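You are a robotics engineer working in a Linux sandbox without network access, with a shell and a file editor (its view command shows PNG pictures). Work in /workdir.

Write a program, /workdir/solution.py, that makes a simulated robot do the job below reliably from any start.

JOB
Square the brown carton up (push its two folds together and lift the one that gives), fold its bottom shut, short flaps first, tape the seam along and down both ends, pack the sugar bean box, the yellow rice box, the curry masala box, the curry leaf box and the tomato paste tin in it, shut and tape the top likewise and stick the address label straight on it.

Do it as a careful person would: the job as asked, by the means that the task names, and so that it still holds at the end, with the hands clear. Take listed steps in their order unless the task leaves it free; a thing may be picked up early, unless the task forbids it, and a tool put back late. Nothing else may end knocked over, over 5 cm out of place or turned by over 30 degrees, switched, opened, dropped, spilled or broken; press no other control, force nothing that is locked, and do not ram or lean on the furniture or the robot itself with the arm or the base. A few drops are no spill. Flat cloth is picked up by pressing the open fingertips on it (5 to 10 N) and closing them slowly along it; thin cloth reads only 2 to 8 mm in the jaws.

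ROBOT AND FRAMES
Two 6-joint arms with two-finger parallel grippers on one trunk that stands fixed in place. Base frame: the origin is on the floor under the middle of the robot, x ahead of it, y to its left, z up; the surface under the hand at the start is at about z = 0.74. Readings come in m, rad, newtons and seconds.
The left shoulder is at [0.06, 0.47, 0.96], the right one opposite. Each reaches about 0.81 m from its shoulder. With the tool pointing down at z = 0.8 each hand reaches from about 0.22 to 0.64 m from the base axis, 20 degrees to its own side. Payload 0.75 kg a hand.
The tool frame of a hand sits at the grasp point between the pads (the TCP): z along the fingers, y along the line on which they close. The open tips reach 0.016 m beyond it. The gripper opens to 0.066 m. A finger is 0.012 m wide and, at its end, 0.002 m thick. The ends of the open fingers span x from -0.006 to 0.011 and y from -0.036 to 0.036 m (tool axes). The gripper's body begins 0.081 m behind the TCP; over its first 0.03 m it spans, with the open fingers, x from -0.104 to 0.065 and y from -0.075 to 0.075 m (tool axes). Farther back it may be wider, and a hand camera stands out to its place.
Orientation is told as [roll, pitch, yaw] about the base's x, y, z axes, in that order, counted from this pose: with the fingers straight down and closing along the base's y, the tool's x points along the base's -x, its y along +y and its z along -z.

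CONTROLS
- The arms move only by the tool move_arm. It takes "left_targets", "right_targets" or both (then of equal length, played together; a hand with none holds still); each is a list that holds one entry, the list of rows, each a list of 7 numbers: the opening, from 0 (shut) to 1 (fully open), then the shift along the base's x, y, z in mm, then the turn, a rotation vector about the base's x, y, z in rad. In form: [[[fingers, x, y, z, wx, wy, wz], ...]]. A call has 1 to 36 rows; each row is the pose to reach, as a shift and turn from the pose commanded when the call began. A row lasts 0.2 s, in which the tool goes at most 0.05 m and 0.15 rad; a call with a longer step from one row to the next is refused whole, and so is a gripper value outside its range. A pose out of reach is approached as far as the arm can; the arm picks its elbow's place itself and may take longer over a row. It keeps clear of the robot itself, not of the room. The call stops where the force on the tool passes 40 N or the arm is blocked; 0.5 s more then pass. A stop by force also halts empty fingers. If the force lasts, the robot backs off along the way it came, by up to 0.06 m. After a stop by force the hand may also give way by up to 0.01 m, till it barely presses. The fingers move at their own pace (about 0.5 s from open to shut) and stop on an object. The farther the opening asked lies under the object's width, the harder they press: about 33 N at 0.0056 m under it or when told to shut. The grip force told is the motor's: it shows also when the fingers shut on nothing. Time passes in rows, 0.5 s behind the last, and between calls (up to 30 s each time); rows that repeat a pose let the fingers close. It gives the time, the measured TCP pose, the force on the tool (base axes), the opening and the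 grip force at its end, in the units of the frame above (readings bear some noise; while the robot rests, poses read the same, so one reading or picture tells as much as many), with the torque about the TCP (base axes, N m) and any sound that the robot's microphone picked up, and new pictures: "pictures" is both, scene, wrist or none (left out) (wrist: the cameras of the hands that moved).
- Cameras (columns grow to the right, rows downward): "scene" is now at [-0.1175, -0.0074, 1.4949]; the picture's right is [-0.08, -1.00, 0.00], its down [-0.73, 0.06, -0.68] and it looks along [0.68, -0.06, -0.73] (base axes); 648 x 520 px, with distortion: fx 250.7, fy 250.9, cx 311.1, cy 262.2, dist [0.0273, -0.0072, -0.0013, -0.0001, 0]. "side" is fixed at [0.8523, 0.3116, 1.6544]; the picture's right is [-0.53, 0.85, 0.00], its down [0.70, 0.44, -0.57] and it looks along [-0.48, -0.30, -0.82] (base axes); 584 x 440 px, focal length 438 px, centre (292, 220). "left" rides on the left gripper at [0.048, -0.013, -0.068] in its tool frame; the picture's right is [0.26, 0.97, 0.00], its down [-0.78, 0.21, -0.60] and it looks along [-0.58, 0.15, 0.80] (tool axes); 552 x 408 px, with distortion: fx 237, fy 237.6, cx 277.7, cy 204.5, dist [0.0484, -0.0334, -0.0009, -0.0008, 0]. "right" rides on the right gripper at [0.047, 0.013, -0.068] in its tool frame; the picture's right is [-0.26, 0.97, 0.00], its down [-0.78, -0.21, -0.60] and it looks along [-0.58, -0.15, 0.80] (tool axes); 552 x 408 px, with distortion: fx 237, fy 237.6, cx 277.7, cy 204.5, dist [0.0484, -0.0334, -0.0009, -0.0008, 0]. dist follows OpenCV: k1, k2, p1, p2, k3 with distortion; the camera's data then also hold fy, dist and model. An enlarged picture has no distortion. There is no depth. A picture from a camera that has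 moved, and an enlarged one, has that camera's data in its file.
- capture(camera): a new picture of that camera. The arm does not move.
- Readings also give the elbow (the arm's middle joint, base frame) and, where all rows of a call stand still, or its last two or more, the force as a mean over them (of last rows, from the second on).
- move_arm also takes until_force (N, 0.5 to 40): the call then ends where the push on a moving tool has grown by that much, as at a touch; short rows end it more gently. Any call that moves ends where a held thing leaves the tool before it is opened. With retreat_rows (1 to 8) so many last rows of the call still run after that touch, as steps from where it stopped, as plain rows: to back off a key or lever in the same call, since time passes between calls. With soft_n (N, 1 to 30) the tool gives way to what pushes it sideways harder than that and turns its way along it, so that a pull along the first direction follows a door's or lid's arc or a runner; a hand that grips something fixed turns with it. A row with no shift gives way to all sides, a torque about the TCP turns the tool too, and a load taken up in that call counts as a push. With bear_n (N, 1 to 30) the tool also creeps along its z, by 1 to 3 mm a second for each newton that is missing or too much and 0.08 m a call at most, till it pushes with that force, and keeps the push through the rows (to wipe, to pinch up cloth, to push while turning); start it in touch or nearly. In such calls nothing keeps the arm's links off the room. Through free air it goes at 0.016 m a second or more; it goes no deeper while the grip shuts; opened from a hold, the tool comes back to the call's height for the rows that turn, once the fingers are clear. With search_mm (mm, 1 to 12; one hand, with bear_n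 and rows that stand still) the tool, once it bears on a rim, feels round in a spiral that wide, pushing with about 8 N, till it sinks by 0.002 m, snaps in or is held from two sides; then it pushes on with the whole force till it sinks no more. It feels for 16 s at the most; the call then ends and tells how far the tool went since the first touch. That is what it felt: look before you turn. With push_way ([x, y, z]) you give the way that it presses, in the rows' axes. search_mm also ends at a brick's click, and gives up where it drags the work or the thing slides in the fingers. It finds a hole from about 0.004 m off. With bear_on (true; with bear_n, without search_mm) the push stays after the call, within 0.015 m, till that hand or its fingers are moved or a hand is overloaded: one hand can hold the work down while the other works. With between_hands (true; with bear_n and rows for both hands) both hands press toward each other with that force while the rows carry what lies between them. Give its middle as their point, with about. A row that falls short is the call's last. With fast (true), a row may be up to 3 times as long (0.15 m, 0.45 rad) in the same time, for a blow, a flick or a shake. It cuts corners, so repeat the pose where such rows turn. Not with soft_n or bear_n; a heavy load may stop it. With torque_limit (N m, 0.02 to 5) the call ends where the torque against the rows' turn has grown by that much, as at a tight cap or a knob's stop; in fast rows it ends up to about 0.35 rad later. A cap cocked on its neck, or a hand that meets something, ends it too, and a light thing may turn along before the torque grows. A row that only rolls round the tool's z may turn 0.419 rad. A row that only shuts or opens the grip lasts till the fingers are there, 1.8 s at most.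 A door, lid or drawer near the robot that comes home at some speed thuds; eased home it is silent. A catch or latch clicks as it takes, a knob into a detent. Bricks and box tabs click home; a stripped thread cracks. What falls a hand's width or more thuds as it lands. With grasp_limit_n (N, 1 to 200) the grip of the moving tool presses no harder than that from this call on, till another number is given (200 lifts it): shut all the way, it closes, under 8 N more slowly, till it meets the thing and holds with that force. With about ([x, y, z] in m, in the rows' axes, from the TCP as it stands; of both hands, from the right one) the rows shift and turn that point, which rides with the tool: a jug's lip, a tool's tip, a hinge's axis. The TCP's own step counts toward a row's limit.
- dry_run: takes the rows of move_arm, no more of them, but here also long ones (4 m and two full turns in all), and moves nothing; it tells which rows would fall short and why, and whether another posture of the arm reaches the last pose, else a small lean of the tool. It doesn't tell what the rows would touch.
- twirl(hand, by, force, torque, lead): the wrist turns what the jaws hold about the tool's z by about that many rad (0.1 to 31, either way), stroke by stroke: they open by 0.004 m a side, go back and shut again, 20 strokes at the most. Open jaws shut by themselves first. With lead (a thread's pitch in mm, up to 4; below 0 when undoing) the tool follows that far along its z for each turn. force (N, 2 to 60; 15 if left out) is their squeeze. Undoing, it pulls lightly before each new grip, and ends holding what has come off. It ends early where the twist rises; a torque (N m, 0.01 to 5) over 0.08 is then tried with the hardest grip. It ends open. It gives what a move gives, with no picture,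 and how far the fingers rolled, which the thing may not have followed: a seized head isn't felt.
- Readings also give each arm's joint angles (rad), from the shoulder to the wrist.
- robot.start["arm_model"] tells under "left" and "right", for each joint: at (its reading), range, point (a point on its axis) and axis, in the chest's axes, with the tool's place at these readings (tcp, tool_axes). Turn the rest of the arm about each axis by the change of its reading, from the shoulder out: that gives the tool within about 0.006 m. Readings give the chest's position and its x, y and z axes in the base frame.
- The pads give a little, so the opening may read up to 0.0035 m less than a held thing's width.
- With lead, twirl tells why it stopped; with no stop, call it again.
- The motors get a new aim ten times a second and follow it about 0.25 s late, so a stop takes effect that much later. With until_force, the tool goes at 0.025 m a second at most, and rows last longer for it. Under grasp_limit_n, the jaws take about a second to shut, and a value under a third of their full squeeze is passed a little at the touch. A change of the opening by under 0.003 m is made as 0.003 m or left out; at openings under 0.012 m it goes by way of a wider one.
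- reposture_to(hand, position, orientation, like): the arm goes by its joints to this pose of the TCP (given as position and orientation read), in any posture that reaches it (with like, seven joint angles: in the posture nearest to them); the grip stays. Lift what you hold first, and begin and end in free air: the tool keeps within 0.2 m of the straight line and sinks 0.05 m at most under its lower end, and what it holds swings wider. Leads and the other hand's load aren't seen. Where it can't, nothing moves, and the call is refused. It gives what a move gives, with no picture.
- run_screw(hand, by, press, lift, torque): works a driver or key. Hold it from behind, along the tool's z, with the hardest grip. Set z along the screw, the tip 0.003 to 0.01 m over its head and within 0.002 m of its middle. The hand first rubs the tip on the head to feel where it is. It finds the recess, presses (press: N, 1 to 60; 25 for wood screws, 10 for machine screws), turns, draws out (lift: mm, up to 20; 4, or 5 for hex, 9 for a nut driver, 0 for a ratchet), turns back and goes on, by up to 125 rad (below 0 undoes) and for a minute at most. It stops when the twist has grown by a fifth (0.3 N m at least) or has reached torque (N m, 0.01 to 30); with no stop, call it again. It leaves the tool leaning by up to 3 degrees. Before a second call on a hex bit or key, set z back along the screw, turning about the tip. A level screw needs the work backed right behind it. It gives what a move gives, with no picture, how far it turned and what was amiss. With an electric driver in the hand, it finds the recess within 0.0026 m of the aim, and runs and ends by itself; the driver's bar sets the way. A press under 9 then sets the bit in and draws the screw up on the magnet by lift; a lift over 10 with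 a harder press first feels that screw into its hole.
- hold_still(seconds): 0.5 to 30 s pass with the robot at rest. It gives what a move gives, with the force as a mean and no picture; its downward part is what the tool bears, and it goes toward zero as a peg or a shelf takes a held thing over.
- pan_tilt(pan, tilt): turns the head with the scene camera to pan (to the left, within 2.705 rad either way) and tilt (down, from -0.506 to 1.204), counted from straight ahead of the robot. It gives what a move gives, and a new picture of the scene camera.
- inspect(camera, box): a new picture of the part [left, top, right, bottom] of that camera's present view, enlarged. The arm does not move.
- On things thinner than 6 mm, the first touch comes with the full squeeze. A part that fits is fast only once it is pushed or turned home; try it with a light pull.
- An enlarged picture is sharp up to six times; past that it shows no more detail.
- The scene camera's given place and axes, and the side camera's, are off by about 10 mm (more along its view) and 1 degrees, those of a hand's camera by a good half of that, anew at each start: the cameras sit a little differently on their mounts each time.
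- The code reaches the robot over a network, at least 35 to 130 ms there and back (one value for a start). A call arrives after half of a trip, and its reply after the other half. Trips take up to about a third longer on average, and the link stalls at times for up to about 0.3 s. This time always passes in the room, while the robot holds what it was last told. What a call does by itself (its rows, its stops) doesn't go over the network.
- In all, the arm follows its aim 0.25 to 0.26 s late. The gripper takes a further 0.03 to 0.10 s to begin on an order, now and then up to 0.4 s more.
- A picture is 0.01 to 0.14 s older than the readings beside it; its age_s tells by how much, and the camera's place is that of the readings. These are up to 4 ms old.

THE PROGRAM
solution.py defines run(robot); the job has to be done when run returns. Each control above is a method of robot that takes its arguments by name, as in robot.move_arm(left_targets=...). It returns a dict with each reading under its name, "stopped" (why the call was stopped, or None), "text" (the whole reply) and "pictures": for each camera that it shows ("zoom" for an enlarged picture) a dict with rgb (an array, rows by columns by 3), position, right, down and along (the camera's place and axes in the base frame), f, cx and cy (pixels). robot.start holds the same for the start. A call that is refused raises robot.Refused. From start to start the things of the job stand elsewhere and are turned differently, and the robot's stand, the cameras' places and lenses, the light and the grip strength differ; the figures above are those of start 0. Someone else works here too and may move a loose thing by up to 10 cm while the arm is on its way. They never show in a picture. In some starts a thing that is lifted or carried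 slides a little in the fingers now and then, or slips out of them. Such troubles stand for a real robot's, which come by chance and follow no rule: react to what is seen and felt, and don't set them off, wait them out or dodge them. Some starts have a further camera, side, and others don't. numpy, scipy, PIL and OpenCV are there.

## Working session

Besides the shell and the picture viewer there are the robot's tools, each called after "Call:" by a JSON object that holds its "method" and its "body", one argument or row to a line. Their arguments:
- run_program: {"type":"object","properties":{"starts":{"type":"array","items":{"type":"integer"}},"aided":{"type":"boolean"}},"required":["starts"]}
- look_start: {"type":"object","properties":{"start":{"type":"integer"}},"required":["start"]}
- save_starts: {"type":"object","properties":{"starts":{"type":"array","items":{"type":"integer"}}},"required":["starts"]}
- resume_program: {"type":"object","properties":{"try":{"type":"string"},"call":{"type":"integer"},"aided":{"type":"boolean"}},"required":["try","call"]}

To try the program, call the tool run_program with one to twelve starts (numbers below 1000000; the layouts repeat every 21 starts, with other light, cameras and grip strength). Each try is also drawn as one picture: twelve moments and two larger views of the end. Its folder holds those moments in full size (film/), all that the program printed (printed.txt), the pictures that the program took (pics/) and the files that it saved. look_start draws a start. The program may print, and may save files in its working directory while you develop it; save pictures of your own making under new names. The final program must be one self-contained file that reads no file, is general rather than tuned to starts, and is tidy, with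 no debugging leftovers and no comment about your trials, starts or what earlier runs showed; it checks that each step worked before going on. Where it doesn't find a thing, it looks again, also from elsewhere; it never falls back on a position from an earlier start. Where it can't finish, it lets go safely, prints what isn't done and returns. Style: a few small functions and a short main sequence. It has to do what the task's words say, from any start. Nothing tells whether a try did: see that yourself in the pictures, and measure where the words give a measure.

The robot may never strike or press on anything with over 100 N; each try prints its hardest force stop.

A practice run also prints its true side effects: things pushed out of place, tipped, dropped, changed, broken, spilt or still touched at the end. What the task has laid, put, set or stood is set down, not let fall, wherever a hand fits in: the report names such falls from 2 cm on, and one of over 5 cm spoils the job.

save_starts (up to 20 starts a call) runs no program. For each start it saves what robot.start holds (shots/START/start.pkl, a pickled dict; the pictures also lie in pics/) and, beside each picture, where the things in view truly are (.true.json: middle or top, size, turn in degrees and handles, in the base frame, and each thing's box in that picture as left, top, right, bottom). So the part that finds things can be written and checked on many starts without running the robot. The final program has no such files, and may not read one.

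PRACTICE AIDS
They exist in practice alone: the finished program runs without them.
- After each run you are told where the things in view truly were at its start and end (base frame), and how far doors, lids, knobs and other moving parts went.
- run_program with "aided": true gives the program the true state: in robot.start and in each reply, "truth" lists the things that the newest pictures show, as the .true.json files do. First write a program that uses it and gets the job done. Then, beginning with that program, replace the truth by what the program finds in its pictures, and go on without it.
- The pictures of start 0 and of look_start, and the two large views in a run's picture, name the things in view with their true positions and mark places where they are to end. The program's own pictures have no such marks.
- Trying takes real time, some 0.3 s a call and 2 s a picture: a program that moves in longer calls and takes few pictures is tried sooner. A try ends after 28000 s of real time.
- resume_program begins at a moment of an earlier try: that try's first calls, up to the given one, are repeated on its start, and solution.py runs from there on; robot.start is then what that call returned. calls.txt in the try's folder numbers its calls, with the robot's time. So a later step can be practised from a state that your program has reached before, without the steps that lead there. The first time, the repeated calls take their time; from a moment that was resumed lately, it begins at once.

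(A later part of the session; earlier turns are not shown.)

```bash
cd /workdir; wc -l src/*.py; cat b.sh; cat src/a_core.py
```

```text
  443 src/a_core.py
  359 src/b_vision.py
  187 src/c_eyes.py
  315 src/d_erect.py
  237 src/e_tape.py
   74 src/f_turn.py
  203 src/g_pack.py
  133 src/h_label.py
   35 src/i_main.py
   99 src/z_dbg.py
 2085 total
#!/bin/bash
# b.sh [ck|None] [until] [snap]   dev build
cd /workdir; ck=${1:-None}; [[ $ck != None && $ck != {* ]] && ck="'$ck'"
(cat src/[a-z]_*.py; printf "SNAP=${3:-1}\ndef run(robot): go(robot,$ck,${2:-99})\n") > solution.py && python3 -m py_compile solution.py
"""Erect a carton, tape its bottom, pack it, tape its top and label it."""
import contextlib
import copy
import itertools
import re

import cv2
import numpy as np
from scipy.spatial.transform import Rotation

X, Y, Z = np.eye(3)
TABLE = 0.74
DOWN = np.diag([-1.0, 1.0, -1.0])
TIP, JAWS = 0.0165, 0.066
ROW_TIME = 0.2
SHOULDER, PARKED = np.array([[0.06, -0.47, 0.96], [0.33, -0.42, 1.05]])
NO_LOAD = (0.0, np.zeros(3))
JOINT_LIMITS = np.array([[-1.2, 1.7], [-1.81, 1.22], [0.04, 3.10], [-3.05, 3.05], [-1.83, 2.19], [-3.05, 3.05]])
JOINT_STIFFNESS = np.array([250.0, 270.0, 250.0, 80.0, 120.0, 60.0])


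class Failed(Exception):
    """A step of the job could not be done."""


# ---------------------------------------------------------------- geometry

def vec(*values):
    return np.array(values, float)


def norm(v):
    return float(np.linalg.norm(v))


def unit(v):
    return np.asarray(v, float) / np.linalg.norm(v)


def turn(rotation_vector):
    return Rotation.from_rotvec(rotation_vector).as_matrix()


def rot(axis, degrees):
    return turn(unit(axis) * np.radians(degrees))


def rotvec(R):
    return Rotation.from_matrix(R).as_rotvec()


def tool(along, closing):
    """Tool axes with the fingers pointing along one direction and closing along another."""
    z = unit(along)
    y = unit(closing - np.dot(closing, z) * z)
    return np.column_stack([np.cross(y, z), y, z])


def facing(along, closing, side=Z):
    """Of the two tool postures for these directions, the one with the hand's wide side (its -x) towards the given side."""
    return min((tool(along, s * closing) for s in (1, -1)), key=lambda R: R[:, 0] @ side)


def by_tip(tip, R, x=0.005):
    """The tool pose that puts the fingertips at a point; x picks a place across their 12 mm."""
    return tip - R @ vec(x, 0, TIP), R


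def between(a, b, share):
    return a[0] + share * (b[0] - a[0]), turn(share * rotvec(b[1] @ a[1].T)) @ a[1]


def apart(a, b, metres, radians):
    """The distance of two poses, counted in steps of the given size."""
    return max(norm(b[0] - a[0]) / metres, norm(rotvec(b[1] @ a[1].T)) / radians)


def heading(yaw):
    return vec(np.cos(yaw), np.sin(yaw), 0)


def about_y(a):
    c, s = np.cos(a), np.sin(a)
    return np.array([[c, 0, s], [0, 1, 0], [-s, 0, c]])


def about_z(a):
    c, s = np.cos(a), np.sin(a)
    return np.array([[c, -s, 0], [s, c, 0], [0, 0, 1]])


def wrap(a, period=2 * np.pi):
    return (a + period / 2) % period - period / 2


# ---------------------------------------------------------------- arms

def chain(side, q):
    """Tool position and axes, and the points and axes of the six joints (side: 1 right, -1 left)."""
    shoulder = SHOULDER * [1, side, 1]
    upper = about_z(side * q[0]) @ about_y(q[1])
    elbow = shoulder + upper @ vec(0.0595, 0, 0.3)
    fore = upper @ about_y(q[2])
    wrist = elbow + 0.3 * fore[:, 2]
    hand = fore @ about_z(side * q[3]) @ about_y(q[4])
    points = np.array([shoulder, shoulder, elbow, wrist, wrist, wrist])
    axes = np.array([side * Z, upper[:, 1], upper[:, 1], side * fore[:, 2], hand[:, 1], side * hand[:, 2]])
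    return wrist + 0.1998 * hand[:, 2], hand @ about_z(side * q[5]), points, axes


def joints_for(side, p, R, near=None):
    """Joint angles for a tool pose; of the two wrist postures, the one nearer to the given angles."""
    d = p - 0.1998 * R[:, 2] - SHOULDER * [1, side, 1]
    upper, offset = np.hypot(0.0595, 0.3), np.arctan2(0.0595, 0.3)
    waist = np.arctan2(d[1], d[0])
    bend = np.arccos(np.clip((d @ d - upper ** 2 - 0.09) / (0.6 * upper), -1, 1))
    lean = np.arctan2(np.hypot(d[0], d[1]), d[2]) - np.arctan2(0.3 * np.sin(bend), upper + 0.3 * np.cos(bend))
    M = (about_z(waist) @ about_y(lean + bend)).T @ R
    options = [vec(side * waist, lean - offset, bend + offset, side * np.arctan2(f * M[1, 2], f * M[0, 2]),
                   f * np.arccos(np.clip(M[2, 2], -1, 1)), side * np.arctan2(f * M[2, 1], -f * M[2, 0]))
               for f in (1, -1)]
    if near is None:
        return options[0]
    return min((near + wrap(q - near) for q in options), key=lambda q: norm(q - near))


class Arm:
    """One arm, with a model of how far its soft joints trail their command."""

    def __init__(self, name, side):
        self.name, self.side, self.shoulder = name, side, SHOULDER * [1, side, 1]
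        self.grip = 1.0
        self.offset = np.zeros(6)
        self.way = np.zeros(6)
        self.trim = np.zeros(6)
        self.load = NO_LOAD
        self.friction = vec(0.003, 0.018, 0.0075, 0.002, 0.003, 0.003)
        self.sag = vec(0, 0.0031, 0.0012, 0.012, 0.006, 0)
        self.doubt = [np.diag([(0.4 * f) ** 2, (0.3 * s) ** 2]) for f, s in zip(self.friction, self.sag)]

    def read(self, reply):
        n = self.name
        self.read_p = vec(*reply[n + '_position'])
        self.read_R = Rotation.from_euler('xyz', reply[n + '_orientation']).as_matrix() @ DOWN
        coarse = np.delete(vec(*reply[n + '_joint angles']), 2)
        fine = joints_for(self.side, self.read_p, self.read_R, coarse)
        self.q = (fine if np.abs(fine - coarse).max() < 0.008 else coarse) + self.offset
        self.p, self.R = chain(self.side, self.q)[:2]
        self.force = vec(*reply[n + '_contact_force'])
        self.width = reply[n + '_gripper_width']

    def rezero(self, offset):
        change, self.offset = offset - self.offset, offset
        self.q = self.q + change
        self.p, self.R = chain(self.side, self.q)[:2]
        self.aim_at(self.aim_q + change)

    def outward(self, at):
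        """The level direction from the shoulder to a point."""
        return unit((at - self.shoulder) * [1, 1, 0])

    def margin(self, q):
        """How far (rad) a posture is from joint limits and from a stretched elbow."""
        q = q - self.offset
        return min((q - JOINT_LIMITS[:, 0]).min(), (JOINT_LIMITS[:, 1] - q).min(), q[2] - 0.35)

    def follow(self, poses, q):
        """Joint angles along straight lines through the poses from posture q, and the margin of that way."""
        way, worst = [], self.margin(q)
        for pose in poses:
            start = chain(self.side, q)[:2]
            count = int(apart(start, pose, 0.03, 0.12)) + 1
            for t in np.arange(1, count + 1) / count:
                last, q = q, joints_for(self.side, *between(start, pose, t), q)
                worst = min(worst, self.margin(q), max(0.6 - np.abs(q - last).max(), 0.03))
            way.append(q)
        return way, worst

    def posture(self, poses, allowed=lambda q: True):
        """The wrist posture at the first pose from which all the poses are best reached, and its margin."""
        q = joints_for(self.side, *poses[0])
        options = [q, wrap(q * [1, 1, 1, 1, -1, 1] + [0, 0, 0, np.pi, 0, np.pi])]
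        margins = [self.follow(poses, q)[1] if allowed(q) else -1 for q in options]
        best = int(np.argmax([min(m, 0.3) - 0.01 * np.abs(q[[3, 5]]).sum() for m, q in zip(margins, options)]))
        return options[best], margins[best]

    def terms(self, q, way):
        """Per joint: friction term, own weight's torque, and the give under what the hand carries."""
        p, R, points, axes = chain(self.side, q)

        def torque(weight, at):
            return np.einsum('ij,ij->i', axes, np.cross(at - points, weight * Z))

        own = (torque(3.9, points[2]) * [1, 1, 0, 0, 0, 0]
               + torque(9.8, (points[2] + points[3]) / 2) * [1, 1, 1, 0, 0, 0] + torque(8.8, p - 0.12 * R[:, 2]))
        carried = torque(self.load[0], p + R @ self.load[1])
        drag = way * vec(1, 0.62 + 0.06 * abs(own[1] + carried[1]), 1, 1, 1, 1)
        return drag, own, carried / JOINT_STIFFNESS

    def lead(self, q, way):
        """How far the command has to lie beyond the joint angles wanted."""
        drag, own, give = self.terms(q, way)
        return self.friction * drag + self.sag * own + give

    def command(self, q, way):
        return chain(self.side, q - self.offset + self.lead(q, way) + self.trim)[:2]

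    def observed_lead(self):
        return joints_for(self.side, *self.sent, self.q) + self.offset - self.q

    def learn(self, moved):
        """Refine the joint model after a move through free air."""
        miss = self.observed_lead() - self.lead(self.q, self.way)
        drag, own, _ = self.terms(self.q, self.way)
        for i in np.flatnonzero(moved & (np.abs(miss) < 0.025)):
            h = vec(drag[i], own[i])
            gain = self.doubt[i] @ h / (h @ self.doubt[i] @ h + 0.003 ** 2)
            self.friction[i] += gain[0] * miss[i]
            self.sag[i] += gain[1] * miss[i]
            self.doubt[i] = self.doubt[i] - np.outer(gain, h @ self.doubt[i])

    def aim_at(self, q):
        self.aim_q = q
        self.aim_p, self.aim_R = chain(self.side, q)[:2]

    def lag(self, way):
        """How far the arm is held back in a direction; it presses with about 1.2 N for each millimetre."""
        return (self.aim_p - self.p) @ way

    def holds(self, thickness):
        return self.grip == 0 and abs(self.width - thickness) < min(0.6 * thickness, 0.008)

    def resume_from_reading(self):
        """After a stop the command is not told; take it from where the arm rests."""
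        self.way, self.trim = np.zeros(6), np.zeros(6)
        self.aim_at(self.q)
        self.sent = self.command(self.q, self.way)


def lay_rows(paths, speed, spin):
    """Cut each arm's waypoints (position, axes, grip; None keeps a value) into rows of joint angles and grip."""
    now = {a: (a.aim_p, a.aim_R, a.grip, a.aim_q) for a in paths}
    rows = {a: [] for a in paths}
    for k in range(max(map(len, paths.values()))):
        goal, count = {}, 1.0
        for a, path in paths.items():
            given = tuple(path[min(k, len(path) - 1)]) + (None, None)
            goal[a] = tuple(old if new is None else new for new, old in zip(given[:3], now[a]))
            count = max(count, apart(now[a], goal[a], speed * ROW_TIME, spin * ROW_TIME))
        count = int(np.ceil(count - 1e-6))
        for a in paths:
            q = now[a][3]
            for t in np.arange(1, count + 1) / count:
                q = joints_for(a.side, *between(now[a], goal[a], t), q)
                rows[a].append((q, goal[a][2]))
            now[a] = (*goal[a], q)
    return rows


def next_call(rows):
    """The commands of one call, in steps that the robot accepts: (poses, their row, how many rows are done by then)."""
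    now, steps = {a: a.sent for a in rows[0]}, []
    for k, row in enumerate(rows):
        goal = {a: a.command(q, way) for a, (q, _, way) in row.items()}
        count = int(max(apart(now[a], goal[a], 0.049, 0.148) for a in row)) + 1
        steps += [({a: between(now[a], goal[a], n / count) for a in row}, row, k + n // count) for n in range(1, count + 1)]
        now = goal
    return steps[:int(np.ceil(len(steps) / np.ceil(len(steps) / 36)))]


class Rig:
    """The robot: both arms and the cameras."""

    def __init__(self, robot):
        self.robot = robot
        self.left, self.right = Arm('left', -1), Arm('right', 1)
        self.arms = (self.left, self.right)
        self.sounds = ''
        self.note(robot.start)
        for arm in self.arms:
            arm.resume_from_reading()

    def note(self, reply):
        if 'left_position' in reply:
            for arm in self.arms:
                arm.read(reply)
        self.sounds += ' '.join(re.findall(r'heard: .*', reply['text']))
        return reply

    def call(self, name, **arguments):
        return self.note(getattr(self.robot, name)(**arguments))

    def assume(self, arm, q):
        """Go to a posture through free air, by an absolute pose, so that the command is known exactly."""
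        try:
            self.reposture(arm, q)
        except self.robot.Refused:
            raised = joints_for(arm.side, PARKED * [1, arm.side, 1], DOWN)[:3]
            for goal in (np.r_[raised, arm.aim_q[3:]], np.r_[raised, q[3:]], q):
                self.sweep(arm, goal)

    def reposture(self, arm, q):
        arm.way, arm.trim = np.zeros(6), np.zeros(6)
        p, R = arm.command(q, arm.way)
        self.call('reposture_to', hand=arm.name, position=p.tolist(), like=np.insert(q, 2, 0).tolist(),
                  orientation=Rotation.from_matrix(R @ DOWN).as_euler('xyz').tolist())
        arm.sent = (p, R)
        arm.aim_at(q)

    def park(self, *arms):
        for arm in arms or self.arms:
            if not self.parked(arm):
                self.assume(arm, joints_for(arm.side, PARKED * [1, arm.side, 1], DOWN))

    def parked(self, arm):
        return apart((arm.aim_p, arm.aim_R), (PARKED * [1, arm.side, 1], DOWN), 0.001, 0.01) < 1

    def play(self, rows, **options):
        """Send each arm's rows of (joint angles, grip, friction way); go on after a row that falls a little short."""
        rows = [dict(zip(rows, row)) for row in zip(*rows.values())]
        while rows:
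            steps = next_call(rows)
            targets = {a.name + '_targets': [[[float(row[a][1]), *(1000 * (poses[a][0] - a.sent[0])).tolist(),
                                               *rotvec(poses[a][1] @ a.sent[1].T).tolist()] for poses, row, _ in steps]]
                       for a in rows[0]}
            reply = self.call('move_arm', **targets, **options)
            short = re.findall(r'(left|right) hand out of reach.*?row (\d+).*?short by ([\d.]+) m', reply['text'])
            poses, row, done = steps[min((int(n) for _, n, _ in short), default=len(steps)) - 1]
            for a, (q, a.grip, a.way) in row.items():
                a.sent = a.command(a.q, a.way) if any(name == a.name for name, _, _ in short) else poses[a]
                a.aim_at(joints_for(a.side, *chain(a.side, q)[:2], a.q))
            if reply['stopped'] or any(float(metres) > 0.035 for _, _, metres in short):
                for a in row:
                    a.resume_from_reading()
                raise Failed(reply['stopped'] or 'a pose was out of reach')
            rows = rows[max(done, 1) if short else done:]

    def move(self, paths, speed=0.2, spin=0.7, hold=0, free=False, **options):
        """Move the arms through their waypoints together; free says that they touch nothing at the end."""
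        rows, travel = {}, {}
        for arm, laid in lay_rows(paths, speed, spin).items():
            q0, way, run = arm.aim_q, arm.way, np.zeros(6)
            rows[arm] = []
            for q, grip in laid + laid[-1:] * hold:
                step = q - q0
                run = np.where(step * run < 0, step, run + step)
                q0, way = q, np.clip(way + step / 0.0015, -1, 1)
                rows[arm].append((q, grip, way))
            travel[arm] = np.abs(run) > 0.03
            if free:
                arm.trim = np.zeros(6)
        self.play(rows, **options)
        if free:
            for arm in paths:
                arm.learn(travel[arm])

    def sweep(self, arm, q):
        """Go straight by the joints, which may take the wrist through its stretched posture."""
        change = q - arm.aim_q
        count = int(np.abs(change * [2, 2, 2, 1, 1, 1]).max() / 0.1) + 1
        arm.trim = np.zeros(6)
        self.play({arm: [(q - k / count * change, arm.grip, np.sign(change)) for k in reversed(range(count))]})
        if norm(arm.q - q) > 0.3:
            raise Failed(f'the {arm.name} arm did not reach its posture')

    def go(self, arm, p=None, R=None, grip=None, **options):
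        self.move({arm: [(p, R, grip)]}, **options)

    def shift(self, arm, d, **options):
        self.go(arm, arm.aim_p + d, **options)

    def glide(self, arm, p, R, like=None):
        """Through free air: straight where the wrist allows it, else by the joints."""
        (q,), margin = arm.follow([(p, R)], arm.aim_q)
        if margin > 0.05 and (like is None or norm(q - like) < 0.1):
            self.go(arm, p, R, speed=0.25, free=True)
        else:
            self.assume(arm, arm.posture([(p, R)])[0] if like is None else like)

    def reach(self, arm, poses, grip=None, height=1.08):
        """Travel above everything to the first of the poses, in a posture that suits them all."""
        p, R = poses[0]
        above = vec(p[0], p[1], max(height, p[2]))
        q, margin = arm.posture(poses)
        if margin < 0:
            raise Failed(f'the {arm.name} hand cannot reach {np.round(p, 2)}')
        if arm.aim_p[2] < height - 0.01:
            self.glide(arm, vec(arm.aim_p[0], arm.aim_p[1], height), arm.aim_R)
        if grip is not None and grip != arm.grip:
            self.go(arm, grip=grip)
        high = joints_for(arm.side, above, R, q)
        self.glide(arm, above, R, high if arm.margin(high) > 0.05 else None)
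        self.glide(arm, p, R, q)

    def settle(self, *arms, within=0.0015, tries=2):
        """In free air, take out what is left of the joints' lag."""
        for _ in range(tries):
            rows = {}
            for a in arms:
                if norm(a.aim_p - a.p) > within or norm(rotvec(a.aim_R @ a.R.T)) > 8 * within:
                    error = a.aim_q - a.q
                    way = np.where(np.abs(error) > 0.0015, np.sign(error), a.way)
                    seen = a.observed_lead() - a.lead(a.q, a.way)
                    a.trim = np.where(way * a.way > 0, seen, 0.3 * seen).clip(-0.03, 0.03)
                    rows[a] = [(a.aim_q, a.grip, way)] * 2
            if rows:
                self.play(rows)

    def pinch(self, ways, thickness):
        """Bring the open fingers along their ways, shut them, and check that they hold something so thick."""
        self.move(ways, speed=0.06, free=True)
        self.settle(*ways)
        if any(norm(arm.aim_p - arm.p) > 0.012 for arm in ways):
            raise Failed('the fingers did not get to what they were to grip')
        self.move({arm: [(None, None, 0)] for arm in ways}, hold=4)
        self.show('pinch', *ways)  #D
        if not all(arm.holds(thickness) for arm in ways):
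            raise Failed('the fingers missed what they were to grip')

    def withdraw(self, *arms):
        """Let go, draw the hands back and up, and park them."""
        arms = [arm for arm in arms or self.arms if not self.parked(arm)]
        for arm in arms:
            self.go(arm, grip=min(arm.width / JAWS + 0.3, 1), hold=2, grasp_limit_n=200)
            arm.load = NO_LOAD
        for arm in arms:
            for way in (-0.05 * arm.aim_R[:, 2], 0.05 * Z, 0.05 * Z, 0.05 * Z):
                if arm.aim_p[2] < 1.07 and arm.follow([(arm.aim_p + way, arm.aim_R)], arm.aim_q)[1] > 0.03:
                    with contextlib.suppress(Failed):
                        self.shift(arm, way, speed=0.08)
        for arm in arms:
            self.park(arm)

    def retry(self, step, *arms, tries=3):
        """Do a step; if it fails, withdraw the arms and begin it anew."""
        for left in reversed(range(tries)):
            try:
                return step()
            except (Failed, self.robot.Refused) as trouble:
                self.trouble(trouble)  #D
                if not left:
                    raise Failed(trouble) from None
                self.withdraw(*arms)
```

```bash
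cd /workdir; cat src/d_erect.py
```

```text
# ---------------------------------------------------------------- squaring up

TWIST = 70
WORKING_YAW = np.radians(90 + TWIST)


def nail(arm, at, u, lean=16):
    """The pose that sets the edge of the shut fingertips against a fold of the lying carton."""
    n = np.cross(Z, u)
    return by_tip(at, facing(rot(n, arm.side * lean) @ -Z, n, arm.side * u), 0.011)


def nail_of(p, R):
    return p + R @ vec(0.011, 0, TIP)


def at_fold(arm, pose, out, up, lean=16):
    """The nail pose so far beyond one fold of the flat carton, and above the table."""
    return nail(arm, on_table([vec(arm.side * (0.205 + out), -0.02, up)], pose)[0], heading(pose[2]), lean)


def plan_squaring(rig, bench, pose):
    """Where to slide the flat carton so that both hands have room at its folds, and which goods are then in the way."""
    hands = [at_fold(arm, vec(0, 0, 0), *place) for arm, *place in (
        (rig.right, 0.012, 0), (rig.left, 0.012, 0), (rig.left, -0.017, 0.012, 25), (rig.left, -0.045, 0.027, 33))]
    hands = np.concatenate([p - TABLE * Z + hand_points(0) @ R.T for p, R in hands])
    hands, sheet = hands[hands[:, 2] < 0.09], lattice((-0.205, 0.205), (-0.137, 0.137), (0.005, 0.005), step=0.025)
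    limit = max(on_table([sheet], pose)[0][:, 0].max(), 0.53)
    fixed = np.array([*on_table(FEEDER, bench.label), *on_table(GUN, bench.gun.pose)])
    in_working_place = {thing for thing, at in bench.goods.items() if clearance(filling(thing, at), WORKING_PLACE) < 0}

    def judge(goal):
        way = [on_table([sheet], pose + t * (goal - pose))[0] for t in (0.3, 0.6, 1) if (goal != pose).any()]
        points = np.concatenate(on_table([hands], goal) + way)
        goods = {thing for thing, at in bench.goods.items() if clearance(points, solid(thing.size, at)[None]) < 0.004}
        ahead = 0.205 * np.cos(goal[2])
        cost = (sum(1 + thing.round for thing in goods - in_working_place) + 4 * moved(pose, goal, 0.2) + 0.2 * bool(way)
                - 300 * min(clearance(points, fixed), 0.01) + 100 * max(points[:, 0].max() - limit, 0) * bool(way)
                + 100 * max(0.35 - goal[0] - ahead, 0) + 50 * max(0.31 - goal[0] + ahead, 0))
        return cost, goal, goods | in_working_place

    shifts = itertools.product(np.arange(-2, 5) * 0.02, np.arange(-2, 7) * 0.02, np.radians(range(-15, 16, 5)))
    return min((judge(pose + shift) for shift in shifts), key=lambda plan: plan[0])[1:]


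def touch_down(job, pose, out, up):
    """Set both hands down on or beside the flat carton; slanting towards the shoulder keeps the joints' friction low."""
    rig = job.rig
    ends = {arm: at_fold(arm, pose, out, up) for arm in rig.arms}
    ways = {arm: [(p + rise * Z + 0.008 * arm.outward(p), R) for rise in (0.07, 0.011)] for arm, (p, R) in ends.items()}
    for arm in rig.arms:
        rig.reach(arm, ways[arm] + [ends[arm]], 0, height=0.95)
    if not still_flat(job.eyes, pose):
        raise Failed('the carton has been moved')
    rig.move({arm: way[1:] for arm, way in ways.items()}, speed=0.06)
    rig.move({arm: [end] for arm, end in ends.items()}, speed=0.02)
    rig.show('down')  #D
    if any(arm.lag(-Z) > 0.0065 for arm in rig.arms):
        raise Failed('the fingers did not get down to the carton')


def slide_flat(job, pose, goal):
    """Press lightly on the flat carton with both hands and slide it along the table."""
    rig = job.rig
    touch_down(job, pose, -0.07, 0.013)
    rig.move({arm: [at_fold(arm, at, -0.07, 0.008 + arm.lag(-Z)) for at in (pose, goal)] for arm in rig.arms}, speed=0.04)
    rig.show('slid')  #D
    rig.move({arm: [(arm.p + 0.05 * Z,)] for arm in rig.arms}, speed=0.06)
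    rig.park()


def make_room(job):
    """Move the goods that are in the way, and bring the flat carton to where it can be squared."""
    rig, bench = job.rig, job.bench
    bench.look()
    pose = locate_flat(job.eyes)[0]
    goal, goods = plan_squaring(rig, bench, pose)
    log('room', pose, goal - pose, [thing.name for thing in goods])  #D
    needed = [solid((0.41, 0.27, 0.1), pose), solid((0.52, 0.28, 0.1), goal), *WORKING_PLACE]
    for thing in filter(goods.__contains__, GOODS):
        rig.retry(lambda: bench.set_aside(thing, flat(pose), needed), tries=4)
    if moved(pose, goal, 0.2) > 0.005:
        slide_flat(job, pose, goal)
    job.carton = locate_flat(job.eyes, goal)[0]
    log('slid', job.carton - goal); rig.ang()  #D
    if moved(job.carton, goal, 0.2) > 0.025:
        raise Failed('the flat carton did not get to its place')


def push_folds(rig, u, push, height):
    """Press the folds together, each just where its two layers meet: the left hand stands and the right one pushes.

    The hands move one way only, since their joints' friction spoils small steps to and fro."""
    left, right = rig.arms
    stop, level = left.p - 0.002 * u, right.p[2] + height
    rig.move({right: [(right.p + (height + 0.011) * Z + 0.002 * u,), (right.p + (height + 0.004) * Z,)]}, speed=0.03)
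    for _ in range(16):
        log(round(left.lag(u), 4), round(right.lag(-u), 4), np.round([(left.p - stop) @ u, left.p[2] - stop[2], right.p[2] - level], 4), left.force, right.force)  #D
        missing, above = push - right.lag(-u), max(right.p[2] - level, 0) * (right.lag(-u) < 0.004)
        if missing < 0.001:
            return
        step = 0.0005 if above > 0.0015 else min(missing + 0.001, 0.006)
        rig.move({left: [(left.aim_p + max((stop - left.p) @ u, 0) * u,)], right: [(right.aim_p - step * u - above * Z,)]}, speed=0.03)
        if left.p[2] > stop[2] + 0.004 or right.p[2] > level + 0.006:
            break
    ease_off(rig, u)
    raise Failed('the fingers slid over the folds')


def ease_off(rig, u):
    rig.move({arm: [(arm.p + 0.006 * arm.side * u + 0.002 * Z,)] for arm in rig.arms}, speed=0.05)


def raise_fold(rig, u):
    """Lift the right fold and bend the walls past square, so that they spring back to it."""
    left, right = rig.arms
    stop, fold = nail_of(left.aim_p, left.aim_R), nail_of(right.p, right.R)
    back, push, span = left.lag(u), right.lag(-u), norm(left.p - right.p)

    def slope(degrees):
        return u * np.cos(np.radians(degrees)) + Z * np.sin(np.radians(degrees))

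    def pushing(d):
        slide = np.interp(d, (25, 85), (0, 0.05)) * u
        ease = np.interp(d, (15, 40), (0, 1)) * ((0.003 - back) * u + 0.001 * Z) + np.interp(d, (25, 85), (0, 0.032)) * slope(d)
        press = np.interp(d, (15, 40, 70, 85, 135), (push, 0.005, 0.006, 0.009, 0.008))
        corner = WIDTH * (slope(d) - slope(2)) - press * slope(np.interp(d, (0, 60, 85, 135), (0, 30, 75, 120)))
        return {left: nail(left, stop + slide + ease, u, np.interp(d, (15, 85), (16, 33))), right: nail(right, fold + slide + corner, u)}

    def bend(arms, angles, speed=0.06):
        rig.move({arm: [pushing(d)[arm] for d in angles] for arm in arms}, speed=speed, spin=0.4)

    bend(rig.arms, (6, 10, 15, 22, 28), speed=0.02)
    rig.show(f'28: {span - norm(left.p - right.p):.4f}'); rig.snap(); rig.ang()  #D
    if not 0.004 < span - norm(left.p - right.p) < 0.02:
        bend(rig.arms, (20, 12, 4))
        ease_off(rig, u)
        raise Failed('the carton did not open')
    bend(rig.arms, np.linspace(35, 87, 8))
    rig.show('87'); rig.snap(); rig.ang()  #D
    rig.shift(left, 0.08 * Z - 0.09 * u)
    rig.park(left)
    bend([right], np.linspace(94, 135, 6))
    rig.show('135', right); rig.snap(); rig.ang()  #D
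    rig.call('hold_still', seconds=12)
    bend([right], np.linspace(128, 100, 4))
    rig.shift(right, 0.06 * Z + 0.03 * u, speed=0.08)
    rig.park(right)


def square_up(job):
    pushes = iter(((0.018, 0.0083), (0.02, 0.0095), (0.02, 0.007), (0.021, 0.0083), (0.022, 0.0105)))

    def attempt():
        make_room(job)
        touch_down(job, job.carton, 0.01, 0.001)
        push_folds(job.rig, heading(job.carton[2]), *next(pushes))
        raise_fold(job.rig, heading(job.carton[2]))

    job.rig.retry(attempt, tries=5)
    job.see(tube, near=job.carton - 0.04 * heading(job.carton[2]))


def let_go(rig, arm):
    """Open the fingers and draw them up off a flap."""
    rig.go(arm, grip=0.5, hold=2)
    rig.go(arm, arm.aim_p + 0.06 * Z, tool(-Z, arm.aim_R[:, 1]), speed=0.08)
    rig.park(arm)


def stand_up(job):
    """Pinch the short bottom flaps of the lying carton, stand it on its top flaps and turn it to the working place."""
    rig, (left, right) = job.rig, job.rig.arms
    job.see(tube)
    centre, yaw = vec(*job.carton[:2], TABLE), job.carton[2]
    u, n = heading(yaw), heading(yaw + np.pi / 2)
    stand = vec(np.clip(centre[0] - 0.07, 0.285, 0.345), SPOT[1] + 0.02, TABLE)

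    def carried(arm, share, clear, twist=0):
        Q = rot(Z, (-90 - np.degrees(yaw)) * share + twist) @ rot(u, -90 * share)
        middle = centre + (stand - centre) * share + (SPOT - stand) * twist / TWIST
        up = clear + 0.136 * np.sin(share * np.pi / 2) + 0.0885 * np.cos(share * np.pi / 2)
        return middle + up * Z + Q @ (arm.side * u * (LENGTH + CARD) / 2 - 0.114 * n + height * Z), Q @ R

    for pitch, height in ((33, 0.035), (26, 0.035), (20, 0.03), (14, 0.025), (8, 0.02)):
        R = facing(rot(u, -pitch) @ n, u)
        steps = [(0, 0)] + [(share, 0.055 - 0.04 * share) for share in np.linspace(0, 1, 7)] + [(1, 0)]
        way = {arm: [(carried(arm, 0, 0)[0] - 0.06 * R[:, 2], R)] + [carried(arm, *step) for step in steps] for arm in rig.arms}
        twist = [carried(left, 1, 0, degrees) for degrees in np.linspace(0, TWIST, 10)]
        if min(left.posture(way[left] + twist)[1], right.posture(way[right])[1]) > 0.1:
            break
    log('pitch', pitch, round(left.posture(way[left] + twist)[1], 2), round(right.posture(way[right])[1], 2))  #D
    rig.reach(left, way[left] + twist, 0.6)
    rig.reach(right, way[right], 0.6)
    rig.pinch({arm: way[arm][1:2] for arm in rig.arms}, CARD)
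    rig.move({arm: way[arm][2:] for arm in rig.arms}, speed=0.1, spin=0.5)
    rig.show('stood')  #D
    let_go(rig, right)
    rig.move({left: twist}, speed=0.1, spin=0.5)
    let_go(rig, left)
    job.carton = vec(*SPOT[:2], WORKING_YAW)


# ---------------------------------------------------------------- folding

RIMS = {upturned: 0.186, closing: 0.1025}


class Flap:
    """A flap of the standing carton: a point of its hinge, the outward way, and the tool's axes for each of its angles."""

    def __init__(self, hinge, out, axes, rest=0):
        self.hinge, self.out, self.axes, self.rest = hinge, out, axes, rest

    def pose(self, degrees, off=0.005):
        c, s, r = *heading(np.radians(degrees))[:2], np.interp(degrees, (55, 100), (0.07, 0.045))
        return by_tip(self.hinge + r * (c * Z - s * self.out) + off * (c * self.out + s * Z), self.axes(degrees), 0)

    def arc(self, first, last, count):
        return [self.pose(degrees) for degrees in np.linspace(first, last, count)]


def fold(rig, flaps, angle, seconds=0):
    """Fold flaps in, each with the shut fingers of one hand, and hold them."""
    ways = {arm: [flap.pose(flap.rest, 0.03)] + flap.arc(flap.rest, angle, 12) for arm, flap in flaps.items()}
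    for arm, way in ways.items():
        rig.reach(arm, way, 0, height=flaps[arm].hinge[2] + 0.13)
    rig.move(ways, speed=0.08)
    rig.snap(); rig.ang('held'); rig.show('', *flaps)  #D
    if seconds:
        rig.call('hold_still', seconds=seconds)


def release(rig, flaps, angle):
    rig.move({arm: flap.arc(angle, 30, 6) + [(flap.pose(0)[0] + 0.04 * Z,)] for arm, flap in flaps.items()}, speed=0.1)


def far_flap(box, across=0.0):
    def axes(angle):
        lean = np.interp(angle, (0, 45, 90), (0.2, 0.33, 0.25)) * box.m - np.interp(angle, (0, 15, 45), (0.35, 0.3, 0)) * box.w
        return facing(-Z - lean, box.w, -box.m)

    return Flap(box.at(-LENGTH / 2, across, -0.004), -box.m, axes)


def long_flap(box, arm, along=0.0, rest=0):
    out = -arm.side * box.w
    return Flap(box.at(along) + WIDTH / 2 * out, out, lambda _: facing(-Z - 0.8 * out, box.m, out), rest)


def fold_short(job):
    """Bend both short bottom flaps far in, so that they spring back to level."""
    rig = job.rig
    job.see(upturned, (0, 0), (70, 0))
    box = Box(job.carton, RIMS[upturned])
    near = Flap(box.at(LENGTH / 2, 0, -0.004), box.m,
                lambda angle: facing(-Z - np.interp(angle, (60, 130), (0.5, 0.1)) * box.m, box.w, box.m))
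    flaps = {rig.left: near, rig.right: far_flap(box)}
    fold(rig, flaps, 162, 8)
    release(rig, flaps, 162)
    rig.park()
    if job.see(upturned, (95, 0), (45, 0))[0] < 75:
        raise Failed('the short flaps sprang back')


def hold_shut(rig, box):
    """Press both long flaps down near the near end, with one open finger of the left hand on each."""
    p, R = by_tip(box.at(0.08), facing(-Z - 0.3 * box.m, box.w, box.m), 0)
    rig.reach(rig.left, [(p + 0.08 * Z, R), (p, R)], 1.0, height=p[2] + 0.09)
    rig.go(rig.left, p - 0.014 * Z, speed=0.05)
    rig.show('hold', rig.left)  #D
    if not 0.008 < rig.left.lag(-Z) < 0.024:
        raise Failed('the long flaps did not come to lie flat')


def fold_long(job, shape):
    """Crease both long flaps down over the short ones, and hold them shut."""
    rig = job.rig
    job.see(shape, (95, 0), (95, 55))
    flaps = {arm: long_flap(Box(job.carton, RIMS[shape]), arm) for arm in rig.arms}
    fold(rig, flaps, 93, 8)
    release(rig, flaps, 93)
    rig.park()
    if job.see(shape, (95, 55), (95, 15))[1] < 35:
        raise Failed('the long flaps sprang back')
    hold_shut(rig, Box(job.carton, RIMS[shape]))


def fold_top(job):
    """Shut the packed carton. The goods leave only the far flap room to be bent far in, so one hand always holds."""
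    rig, (left, right) = job.rig, job.rig.arms
    splay = job.see(opened, (-35, -35))[::-1]
    box = Box(job.carton, RIMS[closing])
    far = far_flap(box, 0.015)
    near = Flap(box.at(LENGTH / 2, 0.028, -0.004), box.m,
                lambda angle: facing(-Z - np.interp(angle, (40, 90), (0.5, 0.2)) * box.m - 0.18 * box.w, box.m, -box.w))
    flaps = {arm: long_flap(box, arm, -0.02, rest) for arm, rest in zip(rig.arms, splay)}
    fold(rig, {left: near, right: far}, 95)
    rig.shift(left, -0.024 * Z, speed=0.04)
    rig.move({right: far.arc(105, 162, 6)}, speed=0.08)
    rig.snap(); rig.ang('far'); rig.show()  #D
    rig.call('hold_still', seconds=8)
    release(rig, {right: far}, 162)
    fold(rig, {right: flaps[right]}, 93)
    rig.shift(right, -0.014 * Z, speed=0.04)
    rig.snap(); rig.ang('right'); rig.show()  #D
    rig.shift(left, 0.12 * Z, speed=0.1)
    fold(rig, {left: flaps[left]}, 96, 8)
    release(rig, {left: flaps[left]}, 96)
    hold_shut(rig, box)
    rig.snap(); rig.ang('shut')  #D
    rig.shift(right, 0.08 * Z - 0.06 * box.w, speed=0.1)
    rig.park(right)
```

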